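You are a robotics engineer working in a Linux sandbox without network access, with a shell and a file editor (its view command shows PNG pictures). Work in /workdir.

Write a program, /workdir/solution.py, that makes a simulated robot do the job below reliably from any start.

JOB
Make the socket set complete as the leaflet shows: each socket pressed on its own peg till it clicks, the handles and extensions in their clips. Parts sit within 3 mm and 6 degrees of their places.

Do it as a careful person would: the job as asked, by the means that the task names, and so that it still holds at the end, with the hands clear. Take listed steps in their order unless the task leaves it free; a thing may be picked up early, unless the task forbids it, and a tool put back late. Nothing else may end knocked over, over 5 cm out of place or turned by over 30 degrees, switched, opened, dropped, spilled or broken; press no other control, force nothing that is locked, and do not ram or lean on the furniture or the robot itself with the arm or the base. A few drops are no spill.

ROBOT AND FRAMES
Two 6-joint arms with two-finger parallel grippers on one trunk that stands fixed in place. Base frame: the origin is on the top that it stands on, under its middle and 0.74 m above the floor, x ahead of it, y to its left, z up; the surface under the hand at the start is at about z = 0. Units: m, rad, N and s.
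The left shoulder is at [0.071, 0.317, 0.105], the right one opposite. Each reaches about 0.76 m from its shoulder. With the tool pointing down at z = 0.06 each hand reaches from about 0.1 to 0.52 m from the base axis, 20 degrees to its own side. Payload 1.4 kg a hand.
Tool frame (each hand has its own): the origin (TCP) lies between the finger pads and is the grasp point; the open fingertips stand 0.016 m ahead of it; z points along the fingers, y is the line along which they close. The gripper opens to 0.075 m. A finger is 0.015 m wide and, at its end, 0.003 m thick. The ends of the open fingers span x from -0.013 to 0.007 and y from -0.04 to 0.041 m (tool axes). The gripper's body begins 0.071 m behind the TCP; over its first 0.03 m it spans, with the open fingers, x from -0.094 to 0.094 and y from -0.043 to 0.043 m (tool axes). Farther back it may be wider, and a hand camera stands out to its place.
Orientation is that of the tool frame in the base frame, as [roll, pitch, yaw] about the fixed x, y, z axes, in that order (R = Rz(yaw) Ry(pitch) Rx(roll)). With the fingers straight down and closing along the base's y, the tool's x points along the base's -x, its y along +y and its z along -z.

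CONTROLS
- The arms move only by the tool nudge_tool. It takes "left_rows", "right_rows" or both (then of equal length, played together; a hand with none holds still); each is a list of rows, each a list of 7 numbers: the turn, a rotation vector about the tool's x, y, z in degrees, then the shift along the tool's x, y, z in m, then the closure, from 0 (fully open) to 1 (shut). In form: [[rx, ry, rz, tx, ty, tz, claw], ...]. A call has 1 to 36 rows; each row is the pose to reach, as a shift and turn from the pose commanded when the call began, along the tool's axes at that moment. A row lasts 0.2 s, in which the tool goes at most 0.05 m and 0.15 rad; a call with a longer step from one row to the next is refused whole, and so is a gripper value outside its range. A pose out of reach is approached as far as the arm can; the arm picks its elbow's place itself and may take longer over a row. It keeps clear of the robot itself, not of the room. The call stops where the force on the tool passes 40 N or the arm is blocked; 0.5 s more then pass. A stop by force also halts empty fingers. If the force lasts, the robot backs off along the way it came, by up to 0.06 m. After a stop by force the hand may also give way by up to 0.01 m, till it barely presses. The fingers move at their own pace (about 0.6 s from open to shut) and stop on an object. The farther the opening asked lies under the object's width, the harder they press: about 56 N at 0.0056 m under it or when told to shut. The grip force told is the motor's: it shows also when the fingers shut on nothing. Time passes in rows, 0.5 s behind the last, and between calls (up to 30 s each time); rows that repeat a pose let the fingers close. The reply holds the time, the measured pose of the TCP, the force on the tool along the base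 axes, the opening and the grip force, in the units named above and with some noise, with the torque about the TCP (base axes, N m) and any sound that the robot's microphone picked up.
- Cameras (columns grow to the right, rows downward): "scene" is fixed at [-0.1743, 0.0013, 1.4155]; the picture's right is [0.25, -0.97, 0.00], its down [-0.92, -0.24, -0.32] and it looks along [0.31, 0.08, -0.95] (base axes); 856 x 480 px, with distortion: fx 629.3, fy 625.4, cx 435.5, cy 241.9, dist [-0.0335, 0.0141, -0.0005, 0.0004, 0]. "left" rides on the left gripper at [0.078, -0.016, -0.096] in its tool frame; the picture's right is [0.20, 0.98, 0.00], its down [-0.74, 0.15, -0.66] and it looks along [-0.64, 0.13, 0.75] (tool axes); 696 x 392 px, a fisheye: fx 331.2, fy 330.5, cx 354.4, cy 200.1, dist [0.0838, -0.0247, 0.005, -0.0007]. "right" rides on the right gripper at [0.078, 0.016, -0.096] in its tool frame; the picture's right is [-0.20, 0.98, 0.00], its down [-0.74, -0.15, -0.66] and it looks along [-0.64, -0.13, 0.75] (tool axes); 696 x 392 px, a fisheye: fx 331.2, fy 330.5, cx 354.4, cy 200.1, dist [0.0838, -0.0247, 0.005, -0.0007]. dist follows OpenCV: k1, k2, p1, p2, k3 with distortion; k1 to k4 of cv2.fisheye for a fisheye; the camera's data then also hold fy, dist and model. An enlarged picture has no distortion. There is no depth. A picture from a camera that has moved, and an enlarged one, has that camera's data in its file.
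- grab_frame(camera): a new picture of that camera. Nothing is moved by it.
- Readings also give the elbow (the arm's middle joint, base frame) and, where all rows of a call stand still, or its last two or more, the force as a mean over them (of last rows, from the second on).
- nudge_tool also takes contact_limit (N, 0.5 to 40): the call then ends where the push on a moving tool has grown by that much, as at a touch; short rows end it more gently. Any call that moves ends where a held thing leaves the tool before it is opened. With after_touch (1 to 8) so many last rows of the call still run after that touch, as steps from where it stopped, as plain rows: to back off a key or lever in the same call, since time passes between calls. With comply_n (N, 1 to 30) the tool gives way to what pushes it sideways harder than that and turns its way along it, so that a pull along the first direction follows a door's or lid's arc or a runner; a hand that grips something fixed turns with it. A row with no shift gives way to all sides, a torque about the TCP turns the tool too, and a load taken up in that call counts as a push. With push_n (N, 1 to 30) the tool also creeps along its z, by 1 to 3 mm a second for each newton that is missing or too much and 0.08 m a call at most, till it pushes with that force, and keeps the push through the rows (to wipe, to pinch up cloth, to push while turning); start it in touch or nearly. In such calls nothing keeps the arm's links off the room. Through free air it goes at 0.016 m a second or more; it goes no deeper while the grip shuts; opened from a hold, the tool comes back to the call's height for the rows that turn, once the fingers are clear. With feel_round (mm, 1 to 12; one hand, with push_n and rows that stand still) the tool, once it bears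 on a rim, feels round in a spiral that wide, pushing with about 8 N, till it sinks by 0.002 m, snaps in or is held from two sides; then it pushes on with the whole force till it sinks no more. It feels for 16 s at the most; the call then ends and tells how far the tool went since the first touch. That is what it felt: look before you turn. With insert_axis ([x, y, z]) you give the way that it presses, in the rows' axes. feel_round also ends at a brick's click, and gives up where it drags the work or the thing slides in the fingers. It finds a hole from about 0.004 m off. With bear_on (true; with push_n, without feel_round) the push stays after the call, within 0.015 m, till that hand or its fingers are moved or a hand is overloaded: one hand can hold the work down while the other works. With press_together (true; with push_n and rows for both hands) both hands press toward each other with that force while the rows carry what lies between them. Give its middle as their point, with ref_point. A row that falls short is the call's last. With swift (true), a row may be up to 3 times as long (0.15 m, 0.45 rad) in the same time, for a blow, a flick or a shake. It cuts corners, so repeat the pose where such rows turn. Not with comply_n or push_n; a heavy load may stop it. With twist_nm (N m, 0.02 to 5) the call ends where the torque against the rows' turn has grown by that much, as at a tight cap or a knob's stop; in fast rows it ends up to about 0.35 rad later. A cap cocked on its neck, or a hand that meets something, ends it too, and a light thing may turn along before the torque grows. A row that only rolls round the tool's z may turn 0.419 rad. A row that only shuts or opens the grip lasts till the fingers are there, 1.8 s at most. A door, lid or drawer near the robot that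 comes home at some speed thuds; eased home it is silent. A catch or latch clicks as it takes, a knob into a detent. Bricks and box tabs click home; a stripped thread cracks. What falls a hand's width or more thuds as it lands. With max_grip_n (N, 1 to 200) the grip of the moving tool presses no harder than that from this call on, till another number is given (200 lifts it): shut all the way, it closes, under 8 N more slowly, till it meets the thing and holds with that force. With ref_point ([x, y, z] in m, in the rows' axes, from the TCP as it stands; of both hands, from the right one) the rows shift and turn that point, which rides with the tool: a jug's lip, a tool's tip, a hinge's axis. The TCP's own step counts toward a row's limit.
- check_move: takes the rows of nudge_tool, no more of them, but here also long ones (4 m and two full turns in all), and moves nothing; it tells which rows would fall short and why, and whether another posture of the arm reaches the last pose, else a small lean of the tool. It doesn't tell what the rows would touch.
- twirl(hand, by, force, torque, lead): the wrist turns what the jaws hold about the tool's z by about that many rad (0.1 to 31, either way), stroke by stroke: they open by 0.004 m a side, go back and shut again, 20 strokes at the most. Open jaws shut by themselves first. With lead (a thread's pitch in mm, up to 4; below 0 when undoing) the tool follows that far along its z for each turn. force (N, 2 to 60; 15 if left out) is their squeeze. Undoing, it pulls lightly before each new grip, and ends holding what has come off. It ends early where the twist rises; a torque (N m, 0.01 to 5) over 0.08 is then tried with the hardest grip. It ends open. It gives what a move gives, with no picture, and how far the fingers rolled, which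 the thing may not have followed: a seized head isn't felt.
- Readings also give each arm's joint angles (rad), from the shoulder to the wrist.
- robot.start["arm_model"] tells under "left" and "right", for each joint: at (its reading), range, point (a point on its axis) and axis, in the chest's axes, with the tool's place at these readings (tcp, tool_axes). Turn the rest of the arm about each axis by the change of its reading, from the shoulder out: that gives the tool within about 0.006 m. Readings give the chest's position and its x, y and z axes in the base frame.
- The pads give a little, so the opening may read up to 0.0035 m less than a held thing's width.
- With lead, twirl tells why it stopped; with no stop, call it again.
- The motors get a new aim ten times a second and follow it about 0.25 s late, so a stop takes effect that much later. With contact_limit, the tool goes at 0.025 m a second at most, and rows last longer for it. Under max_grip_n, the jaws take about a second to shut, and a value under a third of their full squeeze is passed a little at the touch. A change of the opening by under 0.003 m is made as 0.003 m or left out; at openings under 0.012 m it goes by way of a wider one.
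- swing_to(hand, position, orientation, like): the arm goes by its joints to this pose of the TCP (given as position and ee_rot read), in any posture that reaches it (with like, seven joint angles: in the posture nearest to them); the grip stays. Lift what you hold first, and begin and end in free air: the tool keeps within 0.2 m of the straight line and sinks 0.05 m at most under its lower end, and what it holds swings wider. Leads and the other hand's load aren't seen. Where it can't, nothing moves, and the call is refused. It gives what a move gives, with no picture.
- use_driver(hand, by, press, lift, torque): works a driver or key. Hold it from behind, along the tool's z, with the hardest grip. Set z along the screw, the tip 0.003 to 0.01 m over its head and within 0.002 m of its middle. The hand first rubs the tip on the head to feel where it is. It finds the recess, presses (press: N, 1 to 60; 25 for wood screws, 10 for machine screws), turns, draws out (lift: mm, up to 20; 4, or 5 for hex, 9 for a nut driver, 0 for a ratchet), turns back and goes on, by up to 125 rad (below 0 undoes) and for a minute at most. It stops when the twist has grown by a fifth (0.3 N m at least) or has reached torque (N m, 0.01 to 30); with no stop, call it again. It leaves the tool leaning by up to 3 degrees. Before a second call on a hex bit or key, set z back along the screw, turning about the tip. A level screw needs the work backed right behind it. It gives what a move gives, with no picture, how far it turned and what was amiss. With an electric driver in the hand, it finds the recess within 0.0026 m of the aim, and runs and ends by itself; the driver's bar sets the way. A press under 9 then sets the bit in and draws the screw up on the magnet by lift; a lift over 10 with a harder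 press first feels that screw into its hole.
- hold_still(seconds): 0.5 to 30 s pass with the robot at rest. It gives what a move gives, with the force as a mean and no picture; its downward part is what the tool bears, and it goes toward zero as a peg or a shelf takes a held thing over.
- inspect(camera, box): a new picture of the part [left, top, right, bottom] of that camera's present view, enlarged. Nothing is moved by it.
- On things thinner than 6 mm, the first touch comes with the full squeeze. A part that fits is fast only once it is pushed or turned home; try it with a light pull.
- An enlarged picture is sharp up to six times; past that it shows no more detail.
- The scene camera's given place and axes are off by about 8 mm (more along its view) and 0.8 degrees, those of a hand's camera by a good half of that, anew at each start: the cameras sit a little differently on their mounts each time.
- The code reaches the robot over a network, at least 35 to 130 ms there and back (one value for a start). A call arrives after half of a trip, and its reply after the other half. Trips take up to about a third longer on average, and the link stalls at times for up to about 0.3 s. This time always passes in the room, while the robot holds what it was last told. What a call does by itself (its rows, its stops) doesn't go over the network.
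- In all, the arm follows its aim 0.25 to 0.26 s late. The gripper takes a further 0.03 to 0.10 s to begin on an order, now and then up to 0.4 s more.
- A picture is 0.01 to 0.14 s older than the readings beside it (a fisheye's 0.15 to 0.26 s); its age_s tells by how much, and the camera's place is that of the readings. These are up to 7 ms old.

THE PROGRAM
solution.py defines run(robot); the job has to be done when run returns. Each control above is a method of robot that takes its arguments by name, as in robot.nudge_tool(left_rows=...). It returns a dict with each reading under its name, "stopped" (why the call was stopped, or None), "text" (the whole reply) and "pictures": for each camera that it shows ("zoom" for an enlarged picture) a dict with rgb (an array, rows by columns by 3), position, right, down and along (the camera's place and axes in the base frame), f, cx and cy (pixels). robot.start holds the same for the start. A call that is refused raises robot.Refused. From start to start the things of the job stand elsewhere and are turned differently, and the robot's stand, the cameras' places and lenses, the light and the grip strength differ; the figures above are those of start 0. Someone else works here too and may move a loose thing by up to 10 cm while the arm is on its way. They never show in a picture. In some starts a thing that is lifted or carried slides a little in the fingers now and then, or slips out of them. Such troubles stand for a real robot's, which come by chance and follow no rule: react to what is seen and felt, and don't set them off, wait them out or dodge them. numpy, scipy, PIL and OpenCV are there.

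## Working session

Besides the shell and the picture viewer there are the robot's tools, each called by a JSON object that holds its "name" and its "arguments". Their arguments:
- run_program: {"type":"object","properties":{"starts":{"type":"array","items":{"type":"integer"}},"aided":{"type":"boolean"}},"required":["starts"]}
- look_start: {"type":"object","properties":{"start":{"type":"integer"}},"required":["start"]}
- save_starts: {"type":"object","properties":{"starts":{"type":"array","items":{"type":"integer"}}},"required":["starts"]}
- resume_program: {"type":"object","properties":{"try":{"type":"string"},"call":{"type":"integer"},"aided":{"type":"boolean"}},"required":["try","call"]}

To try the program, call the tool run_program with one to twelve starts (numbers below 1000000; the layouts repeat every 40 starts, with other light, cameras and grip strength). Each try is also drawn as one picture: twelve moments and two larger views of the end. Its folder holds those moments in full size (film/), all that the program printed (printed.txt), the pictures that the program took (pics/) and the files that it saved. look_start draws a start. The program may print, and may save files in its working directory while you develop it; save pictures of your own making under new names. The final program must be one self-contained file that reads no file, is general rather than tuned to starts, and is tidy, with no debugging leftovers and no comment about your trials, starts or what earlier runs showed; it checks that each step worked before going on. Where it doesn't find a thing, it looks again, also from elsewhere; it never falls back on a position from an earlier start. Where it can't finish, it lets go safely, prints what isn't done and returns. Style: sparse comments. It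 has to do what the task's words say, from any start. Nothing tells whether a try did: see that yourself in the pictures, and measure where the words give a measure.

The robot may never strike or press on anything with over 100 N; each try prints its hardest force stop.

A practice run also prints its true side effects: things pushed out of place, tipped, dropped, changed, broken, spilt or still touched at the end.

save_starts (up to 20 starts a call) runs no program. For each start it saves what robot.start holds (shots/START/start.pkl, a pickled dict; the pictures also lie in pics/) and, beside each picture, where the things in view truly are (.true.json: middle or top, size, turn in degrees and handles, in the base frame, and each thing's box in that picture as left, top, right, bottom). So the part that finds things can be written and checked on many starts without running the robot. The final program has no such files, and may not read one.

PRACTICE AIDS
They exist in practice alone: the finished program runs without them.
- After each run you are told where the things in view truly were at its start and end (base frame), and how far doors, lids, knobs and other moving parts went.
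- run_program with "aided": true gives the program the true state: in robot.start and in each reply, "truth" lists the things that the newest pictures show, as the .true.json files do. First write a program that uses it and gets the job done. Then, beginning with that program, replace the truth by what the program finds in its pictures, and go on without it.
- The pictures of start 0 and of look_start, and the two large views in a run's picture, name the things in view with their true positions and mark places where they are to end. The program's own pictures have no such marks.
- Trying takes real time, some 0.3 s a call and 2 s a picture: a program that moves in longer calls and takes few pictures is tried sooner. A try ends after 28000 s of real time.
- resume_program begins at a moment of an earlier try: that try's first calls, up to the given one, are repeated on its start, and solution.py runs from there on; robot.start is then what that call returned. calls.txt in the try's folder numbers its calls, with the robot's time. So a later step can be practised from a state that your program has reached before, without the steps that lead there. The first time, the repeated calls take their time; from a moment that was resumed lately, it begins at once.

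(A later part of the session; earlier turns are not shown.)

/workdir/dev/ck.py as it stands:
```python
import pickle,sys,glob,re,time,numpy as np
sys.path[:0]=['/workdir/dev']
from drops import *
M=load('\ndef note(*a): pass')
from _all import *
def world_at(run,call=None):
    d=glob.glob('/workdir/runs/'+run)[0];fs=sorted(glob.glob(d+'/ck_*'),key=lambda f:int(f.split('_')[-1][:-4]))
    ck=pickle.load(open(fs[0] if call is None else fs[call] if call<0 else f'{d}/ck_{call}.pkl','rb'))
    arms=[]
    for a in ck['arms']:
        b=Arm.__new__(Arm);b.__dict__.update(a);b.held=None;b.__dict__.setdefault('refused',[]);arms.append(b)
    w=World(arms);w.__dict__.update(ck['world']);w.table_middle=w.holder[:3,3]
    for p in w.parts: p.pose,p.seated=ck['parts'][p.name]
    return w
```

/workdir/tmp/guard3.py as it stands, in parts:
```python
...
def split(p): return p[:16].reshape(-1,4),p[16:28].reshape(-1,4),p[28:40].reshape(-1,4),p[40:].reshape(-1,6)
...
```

{"name": "run_program", "arguments": {"starts": [522,525,529,533,539,544]}}

```text
start 522: the program ran to its end; ended at 1194 s after 637 calls; force stops 0; side effects: none; picture: runs/065_start522/film.png
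truly, at the start (base frame, m): socket holder middle [0.3, -0.267, 0.018], turned -82.0 degrees; ratchet handle middle [0.246, 0.187, 0.017], turned 6.0 degrees; short extension middle [0.336, -0.605, 0.01], turned -49.0 degrees; long extension middle [0.24, -0.719, 0.009], turned 4.0 degrees; spinner handle middle [0.419, 0.041, 0.013], turned -88.0 degrees; red-banded socket middle [0.055, -0.11, 0.021], turned -114.0 degrees; orange-banded socket middle [0.053, -0.632, 0.021], turned -15.0 degrees; yellow-banded socket middle [0.225, 0.033, 0.021], turned 73.0 degrees; green-banded socket middle [0.233, -0.565, 0.021], turned 70.0 degrees; teal-banded socket middle [0.283, 0.101, 0.019], turned -155.0 degrees; blue-banded socket middle [0.049, -0.478, 0.019], turned -118.0 degrees; purple-banded socket middle [0.08, 0.045, 0.019], turned 6.0 degrees; pink-banded socket middle [0.195, -0.505, 0.019], turned 132.0 degrees; brown-banded socket middle [0.228, -0.024, 0.019], turned -24.0 degrees; white-banded socket middle [0.139, -0.577, 0.019], turned -48.0 degrees; black-banded socket middle [0.186, 0.129, 0.019], turned 95.0 degrees
truly, at the end (base frame, m): socket holder middle [0.3, -0.267, 0.018], turned -82.0 degrees; ratchet handle middle [0.253, -0.216, 0.036], turned -82.0 degrees; short extension middle [0.28, -0.393, 0.031], turned -82.0 degrees; long extension middle [0.203, -0.191, 0.031], turned -82.0 degrees; spinner handle middle [0.23, -0.365, 0.031], turned -81.0 degrees; red-banded socket middle [0.355, -0.106, 0.033], turned -57.0 degrees; orange-banded socket middle [0.363, -0.159, 0.033], turned 150.0 degrees; yellow-banded socket middle [0.37, -0.209, 0.033], turned 79.0 degrees; green-banded socket middle [0.377, -0.255, 0.033], turned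 76.0 degrees; teal-banded socket middle [0.383, -0.298, 0.031], turned 90.0 degrees; blue-banded socket middle [0.389, -0.338, 0.031], turned -63.0 degrees; purple-banded socket middle [0.395, -0.374, 0.031], turned -100.0 degrees; pink-banded socket middle [0.4, -0.408, 0.031], turned 129.0 degrees; brown-banded socket middle [0.291, -0.114, 0.031], turned -46.0 degrees; white-banded socket middle [0.298, -0.157, 0.031], turned 56.0 degrees; black-banded socket middle [0.304, -0.2, 0.031], turned 41.0 degrees
Setback: the ratchet handle slipped out of the right hand.
The set is complete.

start 525: the program ran to its end; ended at 1319 s after 658 calls; force stops 0; side effects: none; picture: runs/065_start525/film.png
truly, at the start (base frame, m): socket holder middle [0.269, 0.176, 0.018], turned -91.0 degrees; ratchet handle middle [0.277, 0.657, 0.017], turned 9.0 degrees; short extension middle [0.399, -0.151, 0.01], turned -67.0 degrees; long extension middle [0.315, -0.297, 0.009], turned 18.0 degrees; spinner handle middle [0.418, 0.422, 0.013], turned -89.0 degrees; red-banded socket middle [0.165, 0.409, 0.021], turned -95.0 degrees; orange-banded socket middle [0.163, -0.108, 0.021], turned -9.0 degrees; yellow-banded socket middle [0.283, 0.49, 0.021], turned 70.0 degrees; green-banded socket middle [0.276, -0.135, 0.021], turned 68.0 degrees; teal-banded socket middle [0.37, 0.568, 0.019], turned -158.0 degrees; blue-banded socket middle [0.141, -0.052, 0.019], turned -99.0 degrees; purple-banded socket middle [0.147, 0.542, 0.019], turned -46.0 degrees; pink-banded socket middle [0.352, -0.043, 0.019], turned 165.0 degrees; brown-banded socket middle [0.104, 0.441, 0.019], turned -78.0 degrees; white-banded socket middle [0.225, -0.117, 0.019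], turned -79.0 degrees; black-banded socket middle [0.254, 0.556, 0.019], turned 109.0 degrees
truly, at the end (base frame, m): socket holder middle [0.269, 0.176, 0.018], turned -91.0 degrees; ratchet handle middle [0.232, 0.233, 0.036], turned -91.0 degrees; short extension middle [0.228, 0.053, 0.031], turned -91.0 degrees; long extension middle [0.187, 0.268, 0.031], turned -90.0 degrees; spinner handle middle [0.183, 0.091, 0.031], turned -91.0 degrees; red-banded socket middle [0.35, 0.325, 0.033], turned -161.0 degrees; orange-banded socket middle [0.349, 0.271, 0.033], turned -23.0 degrees; yellow-banded socket middle [0.348, 0.221, 0.033], turned -36.0 degrees; green-banded socket middle [0.347, 0.174, 0.033], turned 92.0 degrees; teal-banded socket middle [0.346, 0.131, 0.031], turned 98.0 degrees; blue-banded socket middle [0.345, 0.091, 0.031], turned -96.0 degrees; purple-banded socket middle [0.344, 0.054, 0.031], turned 169.0 degrees; pink-banded socket middle [0.343, 0.02, 0.031], turned 141.0 degrees; brown-banded socket middle [0.286, 0.328, 0.031], turned -173.0 degrees; white-banded socket middle [0.285, 0.284, 0.031], turned 6.0 degrees; black-banded socket middle [0.284, 0.241, 0.031], turned 44.0 degrees
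The set is complete.

start 529: the program ran to its end; ended at 1150 s after 595 calls; force stops 0; side effects: none; picture: runs/065_start529/film.png
truly, at the start (base frame, m): socket holder middle [0.279, 0.181, 0.018], turned -87.0 degrees; ratchet handle middle [0.318, 0.673, 0.017], turned 10.0 degrees; short extension middle [0.366, -0.169, 0.01], turned -84.0 degrees; long extension middle [0.308, -0.263, 0.009], turned -11.0 degrees; spinner handle middle [0.458, 0.495, 0.013], turned -60.0 degrees; red-banded socket middle [0.206, 0.424, 0.021], turned -84.0 degrees; orange-banded socket middle [0.168, -0.207, 0.021], turned -28.0 degrees; yellow-banded socket middle [0.28, 0.495, 0.021], turned 70.0 degrees; green-banded socket middle [0.286, -0.112, 0.021], turned 68.0 degrees; teal-banded socket middle [0.354, 0.56, 0.019], turned -135.0 degrees; blue-banded socket middle [0.12, 0.025, 0.019], turned -97.0 degrees; purple-banded socket middle [0.12, 0.54, 0.019], turned -45.0 degrees; pink-banded socket middle [0.353, -0.046, 0.019], turned 150.0 degrees; brown-banded socket middle [0.11, 0.419, 0.019], turned -54.0 degrees; white-banded socket middle [0.23, -0.052, 0.019], turned -69.0 degrees; black-banded socket middle [0.15, 0.474, 0.019], turned 107.0 degrees
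truly, at the end (base frame, m): socket holder middle [0.279, 0.181, 0.018], turned -87.0 degrees; ratchet handle middle [0.238, 0.235, 0.036], turned -87.0 degrees; short extension middle [0.248, 0.056, 0.031], turned -87.0 degrees; long extension middle [0.191, 0.266, 0.031], turned -87.0 degrees; spinner handle middle [0.2, 0.09, 0.031], turned -87.0 degrees; red-banded socket middle [0.349, 0.335, 0.033], turned -113.0 degrees; orange-banded socket middle [0.352, 0.281, 0.033], turned 104.0 degrees; yellow-banded socket middle [0.355, 0.231, 0.033], turned -39.0 degrees; green-banded socket middle [0.357, 0.184, 0.033], turned 61.0 degrees; teal-banded socket middle [0.359, 0.141, 0.031], turned 117.0 degrees; blue-banded socket middle [0.361, 0.101, 0.031], turned -53.0 degrees; purple-banded socket middle [0.363, 0.064, 0.031], turned 166.0 degrees; pink-banded socket middle [0.365, 0.03, 0.031], turned 83.0 degrees; brown-banded socket middle [0.285, 0.333, 0.031], turned -72.0 degrees; white-banded socket middle [0.288, 0.29, 0.031], turned -7.0 degrees; black-banded socket middle [0.29, 0.247, 0.031], turned 29.0 degrees
Setback: the blue socket is no longer where it was.
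Setback: the blue socket is no longer where it was.
The set is complete.

start 533: the program ran to its end; ended at 1211 s after 634 calls; force stops 0; side effects: none; picture: runs/065_start533/film.png
truly, at the start (base frame, m): socket holder middle [0.339, 0.083, 0.018], turned -90.0 degrees; ratchet handle middle [0.368, 0.546, 0.017], turned -16.0 degrees; short extension middle [0.376, -0.233, 0.01], turned -86.0 degrees; long extension middle [0.414, -0.366, 0.009], turned 22.0 degrees; spinner handle middle [0.489, 0.361, 0.013], turned -55.0 degrees; red-banded socket middle [0.171, 0.23, 0.021], turned -95.0 degrees; orange-banded socket middle [0.107, -0.162, 0.021], turned 9.0 degrees; yellow-banded socket middle [0.283, 0.392, 0.021], turned 82.0 degrees; green-banded socket middle [0.274, -0.211, 0.021], turned 58.0 degrees; teal-banded socket middle [0.39, 0.454, 0.019], turned -94.0 degrees; blue-banded socket middle [0.117, -0.022, 0.019], turned -75.0 degrees; purple-banded socket middle [0.156, 0.452, 0.019], turned -14.0 degrees; pink-banded socket middle [0.418, -0.136, 0.019], turned 134.0 degrees; brown-banded socket middle [0.16, 0.362, 0.019], turned -60.0 degrees; white-banded socket middle [0.214, -0.18, 0.019], turned -29.0 degrees; black-banded socket middle [0.403, 0.396, 0.019], turned 87.0 degrees
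truly, at the end (base frame, m): socket holder middle [0.339, 0.083, 0.018], turned -90.0 degrees; ratchet handle middle [0.3, 0.139, 0.036], turned -90.0 degrees; short extension middle [0.3, -0.041, 0.031], turned -90.0 degrees; long extension middle [0.255, 0.172, 0.031], turned -90.0 degrees; spinner handle middle [0.254, -0.004, 0.031], turned -90.0 degrees; red-banded socket middle [0.417, 0.233, 0.033], turned -93.0 degrees; orange-banded socket middle [0.417, 0.179, 0.033], turned 41.0 degrees; yellow-banded socket middle [0.417, 0.129, 0.033], turned -8.0 degrees; green-banded socket middle [0.417, 0.082, 0.033], turned 98.0 degrees; teal-banded socket middle [0.416, 0.039, 0.031], turned 175.0 degrees; blue-banded socket middle [0.416, -0.002, 0.031], turned -63.0 degrees; purple-banded socket middle [0.416, -0.038, 0.031], turned 166.0 degrees; pink-banded socket middle [0.416, -0.073, 0.031], turned -165.0 degrees; brown-banded socket middle [0.353, 0.235, 0.031], turned -139.0 degrees; white-banded socket middle [0.353, 0.191, 0.031], turned 49.0 degrees; black-banded socket middle [0.353, 0.148, 0.031], turned 48.0 degrees
Setback: the white socket has shifted in the fingers.
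The set is complete.

start 539: the program ran to its end; ended at 1026 s after 549 calls; force stops 0; side effects: none; picture: runs/065_start539/film.png
truly, at the start (base frame, m): socket holder middle [0.303, 0.185, 0.018], turned -88.0 degrees; ratchet handle middle [0.198, 0.657, 0.017], turned -26.0 degrees; short extension middle [0.429, -0.088, 0.01], turned -94.0 degrees; long extension middle [0.278, -0.252, 0.009], turned 5.0 degrees; spinner handle middle [0.441, 0.527, 0.013], turned -90.0 degrees; red-banded socket middle [0.151, 0.441, 0.021], turned -121.0 degrees; orange-banded socket middle [0.134, -0.082, 0.021], turned 12.0 degrees; yellow-banded socket middle [0.283, 0.49, 0.021], turned 70.0 degrees; green-banded socket middle [0.293, -0.124, 0.021], turned 62.0 degrees; teal-banded socket middle [0.377, 0.569, 0.019], turned -133.0 degrees; blue-banded socket middle [0.087, 0.002, 0.019], turned -77.0 degrees; purple-banded socket middle [0.15, 0.501, 0.019], turned -6.0 degrees; pink-banded socket middle [0.335, -0.062, 0.019], turned 160.0 degrees; brown-banded socket middle [0.322, 0.552, 0.019], turned -35.0 degrees; white-banded socket middle [0.213, -0.091, 0.019], turned -54.0 degrees; black-banded socket middle [0.241, 0.555, 0.019], turned 96.0 degrees
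truly, at the end (base frame, m): socket holder middle [0.303, 0.185, 0.018], turned -88.0 degrees; ratchet handle middle [0.261, 0.24, 0.036], turned -88.0 degrees; short extension middle [0.269, 0.061, 0.031], turned -87.0 degrees; long extension middle [0.216, 0.271, 0.031], turned -88.0 degrees; spinner handle middle [0.223, 0.095, 0.031], turned -87.0 degrees; red-banded socket middle [0.375, 0.339, 0.033], turned 163.0 degrees; orange-banded socket middle [0.377, 0.285, 0.033], turned 45.0 degrees; yellow-banded socket middle [0.379, 0.235, 0.033], turned -18.0 degrees; green-banded socket middle [0.381, 0.188, 0.033], turned 54.0 degrees; teal-banded socket middle [0.383, 0.145, 0.031], turned 139.0 degrees; blue-banded socket middle [0.384, 0.105, 0.031], turned 173.0 degrees; purple-banded socket middle [0.386, 0.068, 0.031], turned -135.0 degrees; pink-banded socket middle [0.387, 0.034, 0.031], turned 142.0 degrees; brown-banded socket middle [0.311, 0.338, 0.031], turned -73.0 degrees; white-banded socket middle [0.313, 0.294, 0.031], turned 9.0 degrees; black-banded socket middle [0.314, 0.251, 0.031], turned 37.0 degrees
The set is complete.

start 544: the program ran to its end; ended at 1339 s after 668 calls; force stops 0; side effects: none; picture: runs/065_start544/film.png
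truly, at the start (base frame, m): socket holder middle [0.359, 0.18, 0.018], turned -92.0 degrees; ratchet handle middle [0.218, 0.632, 0.017], turned 1.0 degrees; short extension middle [0.384, -0.15, 0.01], turned -114.0 degrees; long extension middle [0.246, -0.245, 0.009], turned 10.0 degrees; spinner handle middle [0.48, 0.51, 0.013], turned -89.0 degrees; red-banded socket middle [0.174, 0.386, 0.021], turned -70.0 degrees; orange-banded socket middle [0.142, -0.119, 0.021], turned -32.0 degrees; yellow-banded socket middle [0.299, 0.497, 0.021], turned 93.0 degrees; green-banded socket middle [0.277, -0.129, 0.021], turned 83.0 degrees; teal-banded socket middle [0.405, 0.477, 0.019], turned -160.0 degrees; blue-banded socket middle [0.21, -0.042, 0.019], turned -114.0 degrees; purple-banded socket middle [0.099, 0.451, 0.019], turned -44.0 degrees; pink-banded socket middle [0.34, -0.038, 0.019], turned 178.0 degrees; brown-banded socket middle [0.215, 0.521, 0.019], turned -46.0 degrees; white-banded socket middle [0.269, -0.067, 0.019], turned -43.0 degrees; black-banded socket middle [0.269, 0.575, 0.019], turned 88.0 degrees
truly, at the end (base frame, m): socket holder middle [0.359, 0.18, 0.018], turned -92.0 degrees; ratchet handle middle [0.322, 0.238, 0.036], turned -91.0 degrees; short extension middle [0.317, 0.058, 0.031], turned -91.0 degrees; long extension middle [0.278, 0.272, 0.031], turned -91.0 degrees; spinner handle middle [0.273, 0.096, 0.031], turned -92.0 degrees; red-banded socket middle [0.441, 0.329, 0.033], turned -133.0 degrees; orange-banded socket middle [0.44, 0.275, 0.033], turned 24.0 degrees; yellow-banded socket middle [0.439, 0.224, 0.033], turned 0.0 degrees; green-banded socket middle [0.437, 0.178, 0.033], turned 69.0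 degrees; teal-banded socket middle [0.436, 0.135, 0.031], turned 117.0 degrees; blue-banded socket middle [0.435, 0.095, 0.031], turned -116.0 degrees; purple-banded socket middle [0.434, 0.058, 0.031], turned 145.0 degrees; pink-banded socket middle [0.433, 0.023, 0.031], turned -155.0 degrees; brown-banded socket middle [0.377, 0.332, 0.031], turned -91.0 degrees; white-banded socket middle [0.376, 0.288, 0.031], turned 14.0 degrees; black-banded socket middle [0.375, 0.245, 0.031], turned 29.0 degrees
Setback: the orange socket is no longer where it was.
Setback: the orange socket slipped out of the left hand.
Setback: the grey socket has shifted in the fingers.
The set is complete.
```

```bash
cd /workdir && cat tmp/ends.py && python tmp/ends.py 065
```

```text
"""for each run, crops of the five sockets that the truth list leaves out, from the last picture that shows each well"""
import sys;sys.path[:0]=['dev']
from ck import *
import json,cv2
rows=[]
for d in sorted(glob.glob('runs/'+sys.argv[1]+'*')):
    fs=sorted(glob.glob(d+'/pics/*.png'),key=lambda f:int(f.split('/')[-1].split('_')[0]))
    fs=[f for f in fs if 'zoom' not in f and 'scene' not in f][-9:];parts=make_parts();views=[]
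    H=shift([.31,float(sys.argv[2]) if len(sys.argv)>2 else 0,0])@about(Z,-np.pi/2)
    for f in fs:
        j=json.load(open(f[:-4]+'.json'));j['rgb']=cv2.imread(f)[...,::-1].copy();v=View(j);v.name=f.split('/')[-1];views.append(v)
    tiles_=[]
    for v in views:
        ground=v.eye+v.pose[:3,2]*(-v.eye[2]/v.pose[2,2]);g=search_holder(v,parts,shift([.31,ground[1],0])@about(Z,-np.pi/2),.25,12*DEG)
        fit=fit_edges(v,lambda T:holder_edges(parts,at(inv(T),v.eye)),g,v.pose,np.repeat((.03,.1),3),(20,12,8,5,3,2,2),np.zeros(v.size[::-1],bool))
        v.H=fit.pose;v.n=fit.inliers
    for p in parts[3:5]+parts[11:16]:
        best=None
        for v in views:
            if v.n<120: continue
            pts=v.project(apply(v.H@p.home,part_surface(p)));top=v.project(at(v.H@p.home,Z*(p.length-.008))[None])[0]
            if not v.inside(pts,2).all(): continue
            v.gain=np.ones(3,np.float32);v.codes=v.backdrop=colour_codes(v.smooth(.6))
            if abs(top[0]-354)<150 and top[1]>150+.9*abs(top[0]-354)-60 and top[1]>170: continue
            s=agreement(p,(v.H@p.home)[None],[v],strict=False)[0]*(np.ptp(pts,axis=0).max()**.3)
            if best is None or s>best[0]: best=(s,v,pts)
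        if best is None: tiles_.append(np.zeros((190,190,3),np.uint8));continue
        _,v,pts=best;c=(pts.min(0)+pts.max(0))/2;h=np.ptp(pts,axis=0).max()/2+24;k=95/h
        t=cv2.warpAffine(v.rgb[...,::-1],np.array([[k,0,95-k*c[0]],[0,k,95-k*c[1]]]),(190,190),flags=cv2.INTER_CUBIC)
        t=np.uint8(255*(t/255)**.7)
        cv2.putText(t,d.split('start')[1]+' '+p.name[:-7],(2,186),0,.42,(255,255,255),1);tiles_.append(t)
    rows.append(np.hstack(tiles_))
cv2.imwrite('tmp/a.png',np.vstack(rows))
```

View /workdir/tmp/a.png

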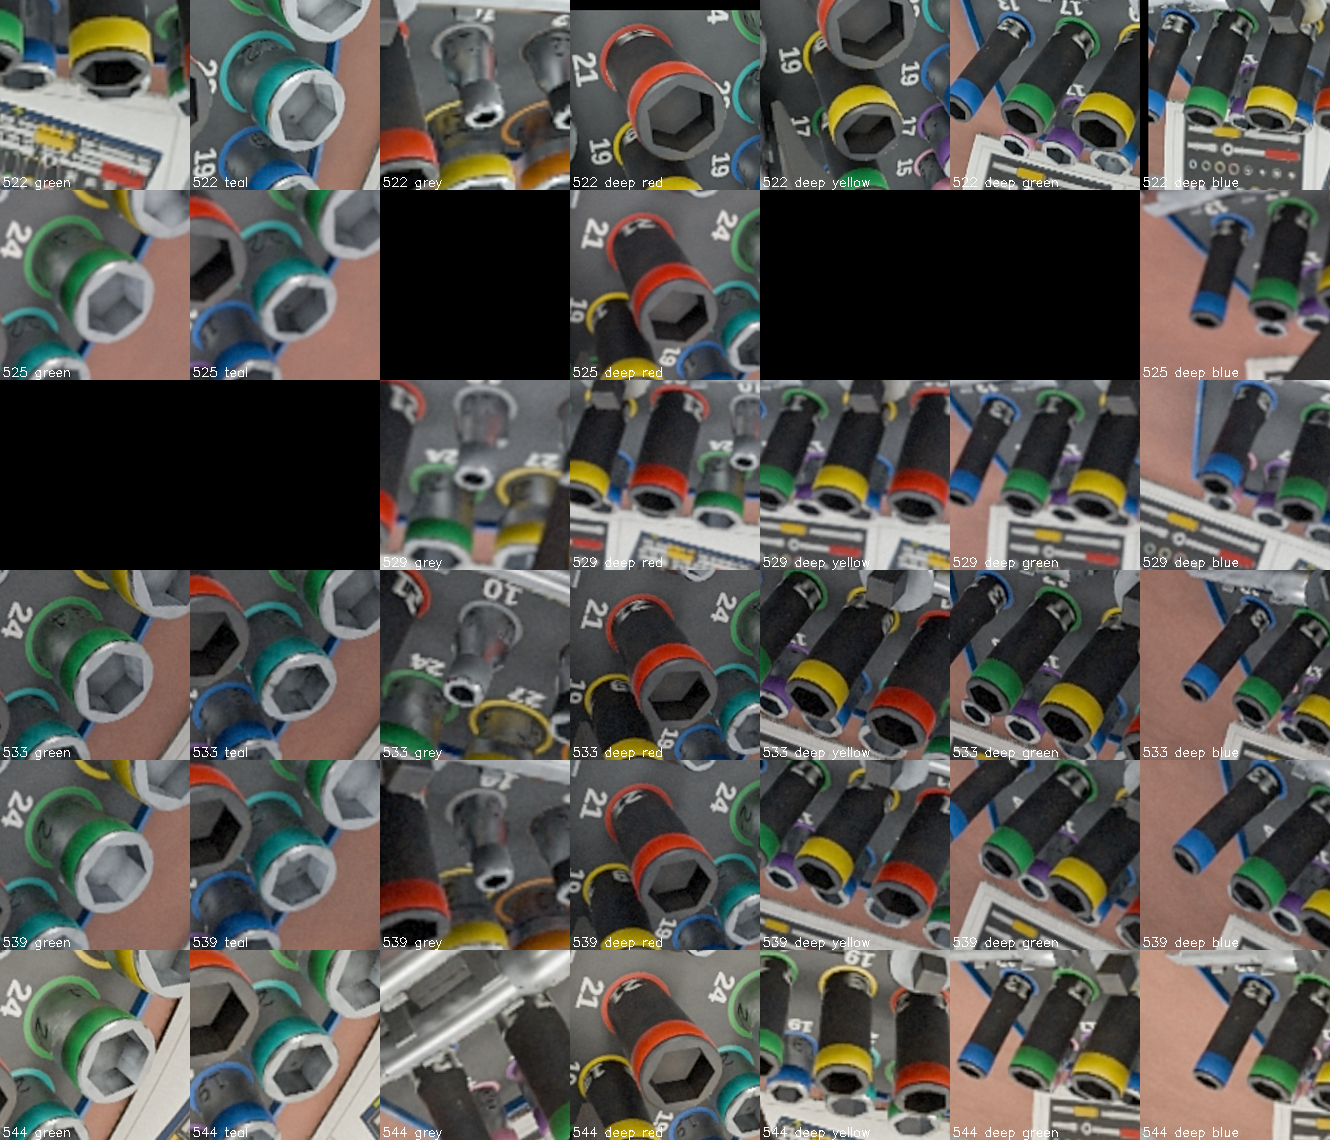

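```bash
cd /workdir && ls runs/065_start525/film | tail -5; python - <<'P'
import cv2,glob,numpy as np
rows=[]
for s in (525,544):
    fs=sorted(glob.glob(f'runs/065_start{s}/pics/*.png'),key=lambda f:int(f.split('/')[-1].split('_')[0]))
    fs=[f for f in fs if 'zoom' not in f and 'scene' not in f][-4:]
    ims=[np.uint8(255*(cv2.imread(f)/255)**.75) for f in fs]
    rows+= [np.hstack(ims[:2]),np.hstack(ims[2:])]
cv2.imwrite('tmp/a.png',np.vstack(rows))
P
```

```text
07_615s.png
08_801s.png
09_991s.png
10_1156s.png
11_1319s.png
```

View /workdir/tmp/a.png

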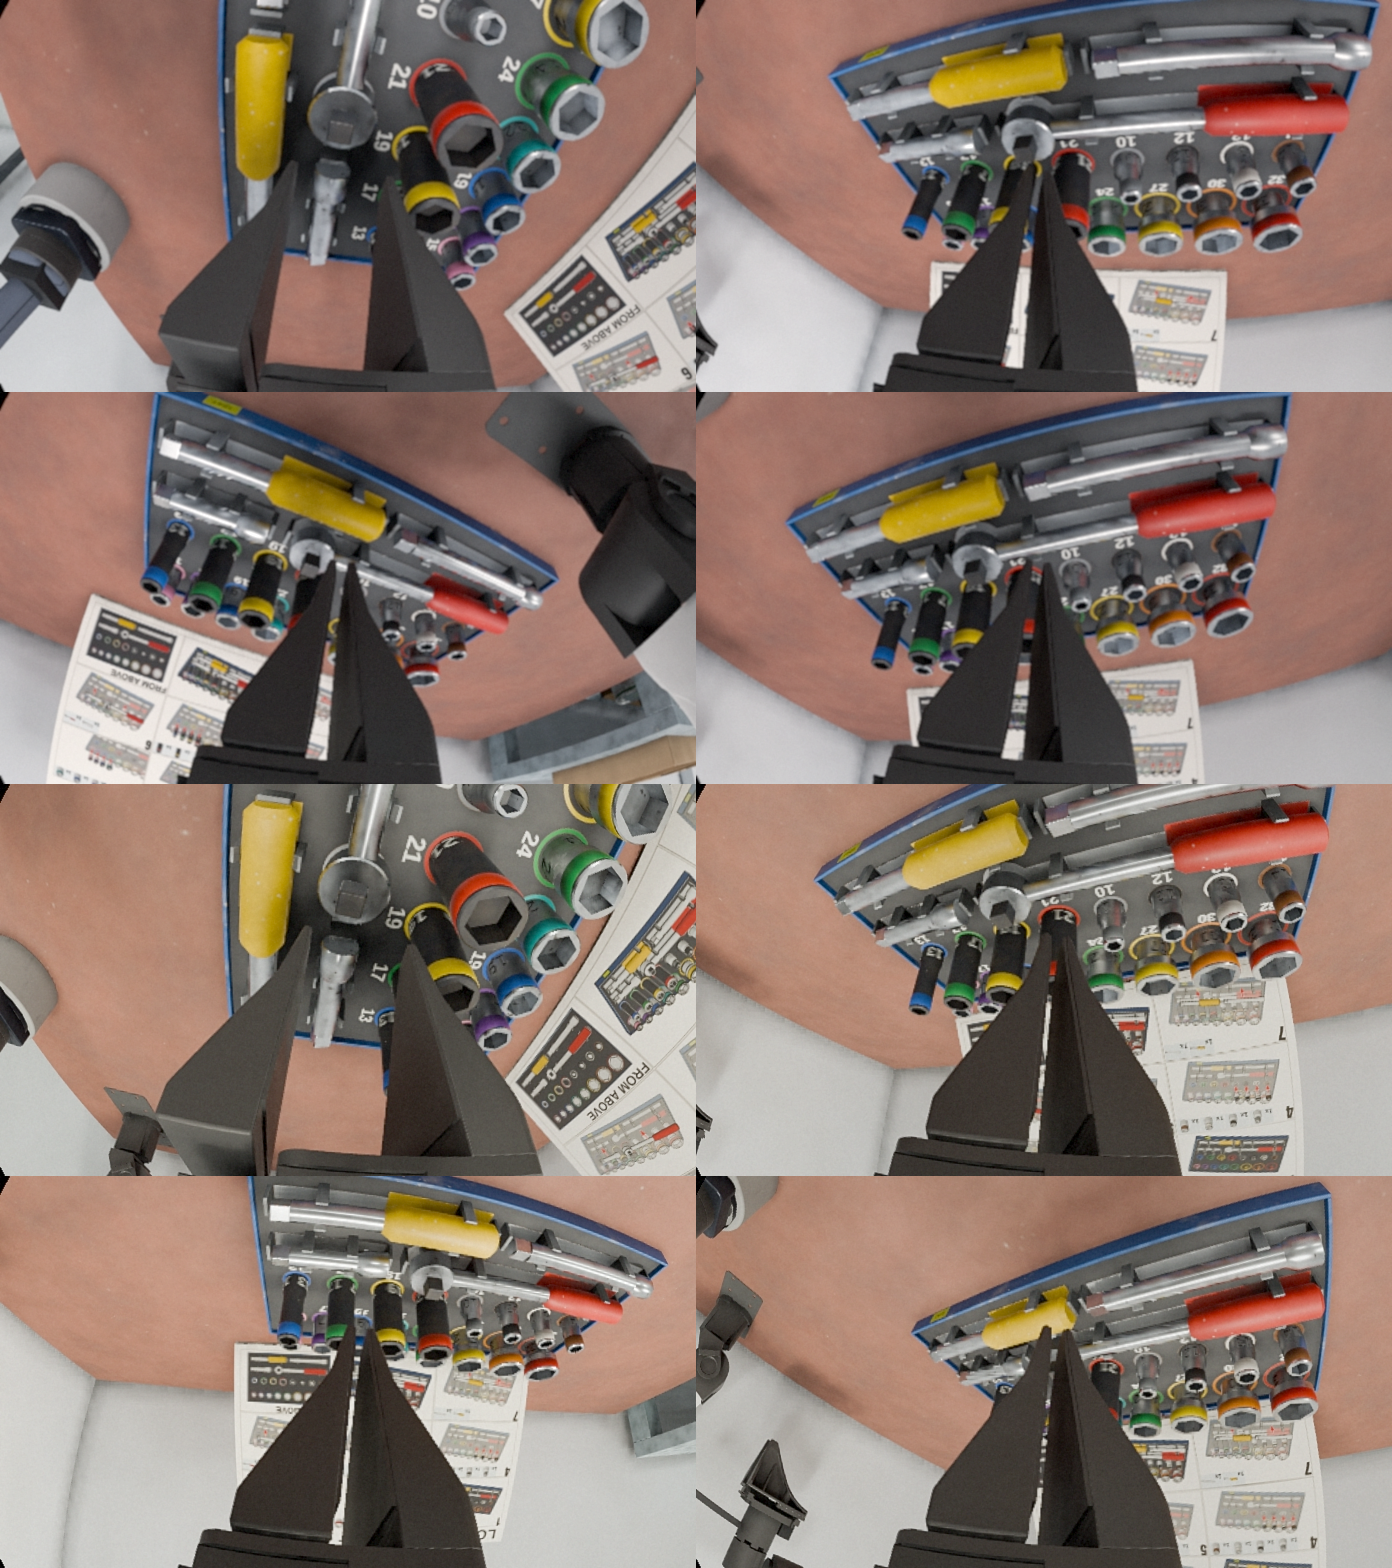

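{"name": "run_program", "arguments": {"starts": [548,551,555,558,560,567]}}

```text
start 548: the program ran to its end; ended at 1048 s after 558 calls; force stops 0; side effects: none; picture: runs/066_start548/film.png
truly, at the start (base frame, m): socket holder middle [0.287, -0.112, 0.018], turned -96.0 degrees; ratchet handle middle [0.246, 0.366, 0.017], turned 25.0 degrees; short extension middle [0.393, -0.462, 0.01], turned -70.0 degrees; long extension middle [0.37, -0.594, 0.009], turned 21.0 degrees; spinner handle middle [0.418, 0.194, 0.013], turned -88.0 degrees; red-banded socket middle [0.211, 0.127, 0.021], turned -92.0 degrees; orange-banded socket middle [0.13, -0.504, 0.021], turned 9.0 degrees; yellow-banded socket middle [0.286, 0.199, 0.021], turned 78.0 degrees; green-banded socket middle [0.281, -0.418, 0.021], turned 70.0 degrees; teal-banded socket middle [0.352, 0.255, 0.019], turned -148.0 degrees; blue-banded socket middle [0.154, -0.348, 0.019], turned -89.0 degrees; purple-banded socket middle [0.195, 0.246, 0.019], turned 27.0 degrees; pink-banded socket middle [0.357, -0.366, 0.019], turned 135.0 degrees; brown-banded socket middle [0.104, 0.174, 0.019], turned -53.0 degrees; white-banded socket middle [0.155, -0.441, 0.019], turned -28.0 degrees; black-banded socket middle [0.292, 0.263, 0.019], turned 116.0 degrees
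truly, at the end (base frame, m): socket holder middle [0.287, -0.112, 0.018], turned -96.0 degrees; ratchet handle middle [0.255, -0.052, 0.036], turned -96.0 degrees; short extension middle [0.237, -0.23, 0.031], turned -96.0 degrees; long extension middle [0.212, -0.017, 0.031], turned -96.0 degrees; spinner handle middle [0.195, -0.191, 0.031], turned -96.0 degrees; red-banded socket middle [0.38, 0.03, 0.033], turned -99.0 degrees; orange-banded socket middle [0.375, -0.024, 0.033], turned 142.0 degrees; yellow-banded socket middle [0.37, -0.074, 0.033], turned 30.0 degrees; green-banded socket middle [0.365, -0.121, 0.033], turned 153.0 degrees; teal-banded socket middle [0.36, -0.164, 0.031], turned 125.0 degrees; blue-banded socket middle [0.356, -0.204, 0.031], turned -94.0 degrees; purple-banded socket middle [0.352, -0.24, 0.031], turned -61.0 degrees; pink-banded socket middle [0.349, -0.274, 0.031], turned -132.0 degrees; brown-banded socket middle [0.317, 0.037, 0.031], turned -50.0 degrees; white-banded socket middle [0.312, -0.006, 0.031], turned 87.0 degrees; black-banded socket middle [0.308, -0.049, 0.031], turned 85.0 degrees
The set is complete.

start 551: the program ran to its end; ended at 1522 s after 758 calls; force stops 0; side effects: none; picture: runs/066_start551/film.png
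truly, at the start (base frame, m): socket holder middle [0.309, -0.232, 0.018], turned -90.0 degrees; ratchet handle middle [0.236, 0.264, 0.017], turned -2.0 degrees; short extension middle [0.423, -0.56, 0.01], turned -83.0 degrees; long extension middle [0.396, -0.681, 0.009], turned 26.0 degrees; spinner handle middle [0.419, 0.102, 0.013], turned -88.0 degrees; red-banded socket middle [0.128, -0.056, 0.021], turned -80.0 degrees; orange-banded socket middle [0.157, -0.553, 0.021], turned -22.0 degrees; yellow-banded socket middle [0.292, 0.09, 0.021], turned 59.0 degrees; green-banded socket middle [0.295, -0.516, 0.021], turned 59.0 degrees; teal-banded socket middle [0.364, 0.172, 0.019], turned -135.0 degrees; blue-banded socket middle [0.106, -0.439, 0.019], turned -84.0 degrees; purple-banded socket middle [0.308, 0.203, 0.019], turned 11.0 degrees; pink-banded socket middle [0.363, -0.46, 0.019], turned 154.0 degrees; brown-banded socket middle [0.259, 0.146, 0.019], turned -15.0 degrees; white-banded socket middle [0.158, -0.413, 0.019], turned -45.0 degrees; black-banded socket middle [0.187, 0.143, 0.019], turned 132.0 degrees
truly, at the end (base frame, m): socket holder middle [0.309, -0.232, 0.018], turned -90.0 degrees; ratchet handle middle [0.271, -0.176, 0.036], turned -90.0 degrees; short extension middle [0.27, -0.356, 0.031], turned -89.0 degrees; long extension middle [0.226, -0.142, 0.031], turned -90.0 degrees; spinner handle middle [0.225, -0.318, 0.031], turned -90.0 degrees; red-banded socket middle [0.388, -0.082, 0.033], turned -123.0 degrees; orange-banded socket middle [0.388, -0.135, 0.033], turned 105.0 degrees; yellow-banded socket middle [0.388, -0.186, 0.033], turned 165.0 degrees; green-banded socket middle [0.387, -0.233, 0.033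], turned 155.0 degrees; teal-banded socket middle [0.387, -0.276, 0.031], turned -129.0 degrees; blue-banded socket middle [0.387, -0.316, 0.031], turned -118.0 degrees; purple-banded socket middle [0.387, -0.353, 0.031], turned 156.0 degrees; pink-banded socket middle [0.386, -0.387, 0.031], turned 97.0 degrees; brown-banded socket middle [0.324, -0.08, 0.031], turned -39.0 degrees; white-banded socket middle [0.324, -0.123, 0.031], turned 71.0 degrees; black-banded socket middle [0.323, -0.167, 0.031], turned 89.0 degrees
Setback: the yellow socket slipped out of the right hand.
Setback: the yellow socket is no longer where it was.
The set is complete.

start 555: the program ran to its end; ended at 1112 s after 588 calls; force stops 0; side effects: none; picture: runs/066_start555/film.png
truly, at the start (base frame, m): socket holder middle [0.302, -0.211, 0.018], turned -95.0 degrees; ratchet handle middle [0.335, 0.252, 0.017], turned -19.0 degrees; short extension middle [0.41, -0.486, 0.01], turned -87.0 degrees; long extension middle [0.245, -0.654, 0.009], turned -6.0 degrees; spinner handle middle [0.431, 0.092, 0.013], turned -97.0 degrees; red-banded socket middle [0.089, -0.08, 0.021], turned -121.0 degrees; orange-banded socket middle [0.109, -0.498, 0.021], turned -9.0 degrees; yellow-banded socket middle [0.193, 0.023, 0.021], turned 84.0 degrees; green-banded socket middle [0.283, -0.531, 0.021], turned 58.0 degrees; teal-banded socket middle [0.346, 0.149, 0.019], turned -141.0 degrees; purple-banded socket middle [0.137, 0.058, 0.019], turned -18.0 degrees; pink-banded socket middle [0.232, -0.436, 0.019], turned 119.0 degrees; brown-banded socket middle [0.242, 0.144, 0.019], turned -71.0 degrees; white-banded socket middle [0.12, -0.435, 0.019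], turned -84.0 degrees; black-banded socket middle [0.175, 0.172, 0.019], turned 96.0 degrees; grey-banded socket middle [0.167, -0.518, 0.019], turned 121.0 degrees
truly, at the end (base frame, m): socket holder middle [0.302, -0.211, 0.018], turned -95.0 degrees; ratchet handle middle [0.268, -0.152, 0.036], turned -95.0 degrees; short extension middle [0.254, -0.33, 0.031], turned -94.0 degrees; long extension middle [0.225, -0.115, 0.031], turned -94.0 degrees; spinner handle middle [0.211, -0.29, 0.031], turned -94.0 degrees; red-banded socket middle [0.392, -0.067, 0.033], turned -164.0 degrees; orange-banded socket middle [0.387, -0.121, 0.033], turned 124.0 degrees; yellow-banded socket middle [0.384, -0.171, 0.033], turned 73.0 degrees; green-banded socket middle [0.379, -0.218, 0.033], turned 161.0 degrees; teal-banded socket middle [0.376, -0.261, 0.031], turned -110.0 degrees; blue-banded socket middle [0.373, -0.301, 0.031], turned -157.0 degrees; purple-banded socket middle [0.37, -0.337, 0.031], turned -176.0 degrees; pink-banded socket middle [0.367, -0.371, 0.031], turned 70.0 degrees; brown-banded socket middle [0.328, -0.061, 0.031], turned -89.0 degrees; white-banded socket middle [0.324, -0.104, 0.031], turned 38.0 degrees; black-banded socket middle [0.321, -0.147, 0.031], turned 48.0 degrees
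Setback: the spinner handle is no longer where it was.
The set is complete.

start 558: the program ran to its end; ended at 1072 s after 582 calls; force stops 0; side effects: none; picture: runs/066_start558/film.png
truly, at the start (base frame, m): socket holder middle [0.336, -0.012, 0.018], turned -86.0 degrees; ratchet handle middle [0.371, 0.458, 0.017], turned -14.0 degrees; short extension middle [0.386, -0.345, 0.01], turned -71.0 degrees; long extension middle [0.273, -0.448, 0.009], turned -7.0 degrees; spinner handle middle [0.455, 0.3, 0.013], turned -87.0 degrees; red-banded socket middle [0.144, 0.189, 0.021], turned -60.0 degrees; orange-banded socket middle [0.13, -0.396, 0.021], turned -7.0 degrees; yellow-banded socket middle [0.216, 0.225, 0.021], turned 62.0 degrees; green-banded socket middle [0.293, -0.32, 0.021], turned 70.0 degrees; teal-banded socket middle [0.294, 0.251, 0.019], turned -119.0 degrees; blue-banded socket middle [0.12, -0.144, 0.019], turned -107.0 degrees; purple-banded socket middle [0.17, 0.326, 0.019], turned -15.0 degrees; pink-banded socket middle [0.406, -0.239, 0.019], turned 139.0 degrees; brown-banded socket middle [0.158, 0.271, 0.019], turned -51.0 degrees; white-banded socket middle [0.189, -0.29, 0.019], turned -79.0 degrees; black-banded socket middle [0.281, 0.333, 0.019], turned 80.0 degrees
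truly, at the end (base frame, m): socket holder middle [0.336, -0.012, 0.018], turned -86.0 degrees; ratchet handle middle [0.293, 0.042, 0.036], turned -86.0 degrees; short extension middle [0.305, -0.137, 0.031], turned -86.0 degrees; long extension middle [0.247, 0.071, 0.031], turned -86.0 degrees; spinner handle middle [0.258, -0.104, 0.031], turned -86.0 degrees; red-banded socket middle [0.404, 0.143, 0.033], turned -70.0 degrees; orange-banded socket middle [0.407, 0.089, 0.033], turned -77.0 degrees; yellow-banded socket middle [0.41, 0.039, 0.033], turned 13.0 degrees; green-banded socket middle [0.413, -0.008, 0.033], turned 141.0 degrees; teal-banded socket middle [0.416, -0.051, 0.031], turned 173.0 degrees; blue-banded socket middle [0.419, -0.091, 0.031], turned -66.0 degrees; purple-banded socket middle [0.421, -0.128, 0.031], turned -138.0 degrees; pink-banded socket middle [0.424, -0.162, 0.031], turned -159.0 degrees; brown-banded socket middle [0.34, 0.14, 0.031], turned 179.0 degrees; white-banded socket middle [0.342, 0.097, 0.031], turned -98.0 degrees; black-banded socket middle [0.345, 0.054, 0.031], turned 31.0 degrees
The set is complete.

start 560: the program ran to its end; ended at 1074 s after 571 calls; force stops 1, the hardest at 40 N; side effects: none; picture: runs/066_start560/film.png
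truly, at the start (base frame, m): socket holder middle [0.267, 0.187, 0.018], turned -95.0 degrees; ratchet handle middle [0.374, 0.636, 0.017], turned -2.0 degrees; short extension middle [0.468, -0.165, 0.01], turned -117.0 degrees; long extension middle [0.287, -0.26, 0.009], turned 2.0 degrees; spinner handle middle [0.445, 0.507, 0.013], turned -113.0 degrees; red-banded socket middle [0.222, 0.426, 0.021], turned -90.0 degrees; orange-banded socket middle [0.149, -0.202, 0.021], turned 10.0 degrees; yellow-banded socket middle [0.296, 0.497, 0.021], turned 79.0 degrees; green-banded socket middle [0.285, -0.113, 0.021], turned 86.0 degrees; teal-banded socket middle [0.362, 0.552, 0.019], turned -141.0 degrees; blue-banded socket middle [0.156, -0.041, 0.019], turned -64.0 degrees; purple-banded socket middle [0.128, 0.504, 0.019], turned -39.0 degrees; pink-banded socket middle [0.399, -0.059, 0.019], turned 177.0 degrees; brown-banded socket middle [0.117, 0.454, 0.019], turned -64.0 degrees; white-banded socket middle [0.211, -0.071, 0.019], turned -86.0 degrees; black-banded socket middle [0.186, 0.571, 0.019], turned 136.0 degrees
truly, at the end (base frame, m): socket holder middle [0.267, 0.187, 0.018], turned -95.0 degrees; ratchet handle middle [0.233, 0.247, 0.036], turned -95.0 degrees; short extension middle [0.217, 0.069, 0.031], turned -95.0 degrees; long extension middle [0.191, 0.284, 0.031], turned -95.0 degrees; spinner handle middle [0.175, 0.108, 0.031], turned -94.0 degrees; red-banded socket middle [0.358, 0.33, 0.033], turned -112.0 degrees; orange-banded socket middle [0.354, 0.276, 0.034], turned 176.0 degrees; yellow-banded socket middle [0.349, 0.226, 0.033], turned -54.0 degrees; green-banded socket middle [0.344, 0.18, 0.033], turned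 73.0 degrees; teal-banded socket middle [0.34, 0.137, 0.031], turned 117.0 degrees; blue-banded socket middle [0.337, 0.097, 0.031], turned -67.0 degrees; purple-banded socket middle [0.334, 0.06, 0.031], turned 178.0 degrees; pink-banded socket middle [0.331, 0.026, 0.031], turned -155.0 degrees; brown-banded socket middle [0.294, 0.337, 0.031], turned -137.0 degrees; white-banded socket middle [0.29, 0.294, 0.031], turned -18.0 degrees; black-banded socket middle [0.286, 0.251, 0.031], turned 65.0 degrees
The set is complete.

start 567: the program ran to its end; ended at 1490 s after 796 calls; force stops 0; side effects: none; picture: runs/066_start567/film.png
truly, at the start (base frame, m): socket holder middle [0.313, -0.025, 0.018], turned -88.0 degrees; ratchet handle middle [0.247, 0.441, 0.017], turned -9.0 degrees; short extension middle [0.427, -0.331, 0.01], turned -104.0 degrees; long extension middle [0.414, -0.486, 0.009], turned 25.0 degrees; spinner handle middle [0.446, 0.301, 0.013], turned -95.0 degrees; red-banded socket middle [0.124, 0.102, 0.021], turned -70.0 degrees; orange-banded socket middle [0.176, -0.391, 0.021], turned -34.0 degrees; yellow-banded socket middle [0.289, 0.294, 0.021], turned 69.0 degrees; green-banded socket middle [0.303, -0.321, 0.021], turned 71.0 degrees; teal-banded socket middle [0.355, 0.34, 0.019], turned -154.0 degrees; blue-banded socket middle [0.149, -0.205, 0.019], turned -126.0 degrees; purple-banded socket middle [0.167, 0.284, 0.019], turned -24.0 degrees; pink-banded socket middle [0.422, -0.255, 0.019], turned 172.0 degrees; brown-banded socket middle [0.141, 0.179, 0.019], turned -56.0 degrees; white-banded socket middle [0.204, -0.259, 0.019], turned -46.0 degrees; black-banded socket middle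 [0.282, 0.372, 0.019], turned 137.0 degrees
truly, at the end (base frame, m): socket holder middle [0.313, -0.025, 0.018], turned -88.0 degrees; ratchet handle middle [0.273, 0.03, 0.036], turned -88.0 degrees; short extension middle [0.279, -0.149, 0.031], turned -88.0 degrees; long extension middle [0.226, 0.062, 0.031], turned -88.0 degrees; spinner handle middle [0.232, -0.114, 0.031], turned -89.0 degrees; red-banded socket middle [0.386, 0.128, 0.033], turned -27.0 degrees; orange-banded socket middle [0.388, 0.074, 0.033], turned 101.0 degrees; yellow-banded socket middle [0.39, 0.024, 0.033], turned 13.0 degrees; green-banded socket middle [0.391, -0.023, 0.033], turned 135.0 degrees; teal-banded socket middle [0.393, -0.066, 0.031], turned 121.0 degrees; blue-banded socket middle [0.394, -0.106, 0.031], turned -42.0 degrees; purple-banded socket middle [0.395, -0.143, 0.031], turned -167.0 degrees; pink-banded socket middle [0.396, -0.177, 0.031], turned -123.0 degrees; brown-banded socket middle [0.322, 0.127, 0.031], turned -61.0 degrees; white-banded socket middle [0.324, 0.084, 0.031], turned -3.0 degrees; black-banded socket middle [0.325, 0.041, 0.031], turned 73.0 degrees
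Setback: the white socket is no longer where it was.
The set is complete.
```

```bash
cd /workdir && python - <<'P'
import cv2,glob,numpy as np
rows=[]
for s in (548,551,555,558,560,567):
    fs=sorted(glob.glob(f'runs/066_start{s}/pics/*.png'),key=lambda f:int(f.split('/')[-1].split('_')[0]))
    fs=[f for f in fs if 'zoom' not in f and 'scene' not in f][-4:]
    ims=[np.uint8(255*(cv2.imread(f)/255)**.75)[:300,60:660].copy() for f in (fs[1],fs[2],fs[3])]
    cv2.putText(ims[0],str(s),(4,290),0,.7,(255,255,255),2)
    rows.append(np.hstack(ims))
cv2.imwrite('tmp/a.png',np.vstack(rows))
P
grep -n -i "stop" runs/066_start560/calls.txt | head; head -c 600 runs/066_start560/calls.txt
```

```text
1 0.8 s swing_to
2 6.4 s nudge_tool
3 7.2 s swing_to
4 10.6 s nudge_tool
5 13.3 s nudge_tool
6 13.4 s grab_frame
7 16.4 s nudge_tool
8 21.0 s nudge_tool
9 21.1 s grab_frame
10 23.9 s nudge_tool
11 28.4 s nudge_tool
12 28.4 s grab_frame
13 33.5 s nudge_tool
14 33.5 s grab_frame
15 41.8 s nudge_tool
16 43.0 s nudge_tool
17 43.0 s grab_frame
18 46.3 s nudge_tool
19 46.3 s grab_frame
20 50.1 s nudge_tool
21 50.1 s grab_frame
22 52.7 s nudge_tool
23 52.8 s grab_frame
24 55.1 s nudge_tool
25 55.2 s grab_frame
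26 59.3 s nudge_tool
27 59.4 s grab_frame
28 62.6 s nudge_tool
29 62.6 s grab_frame
30 66.7
```

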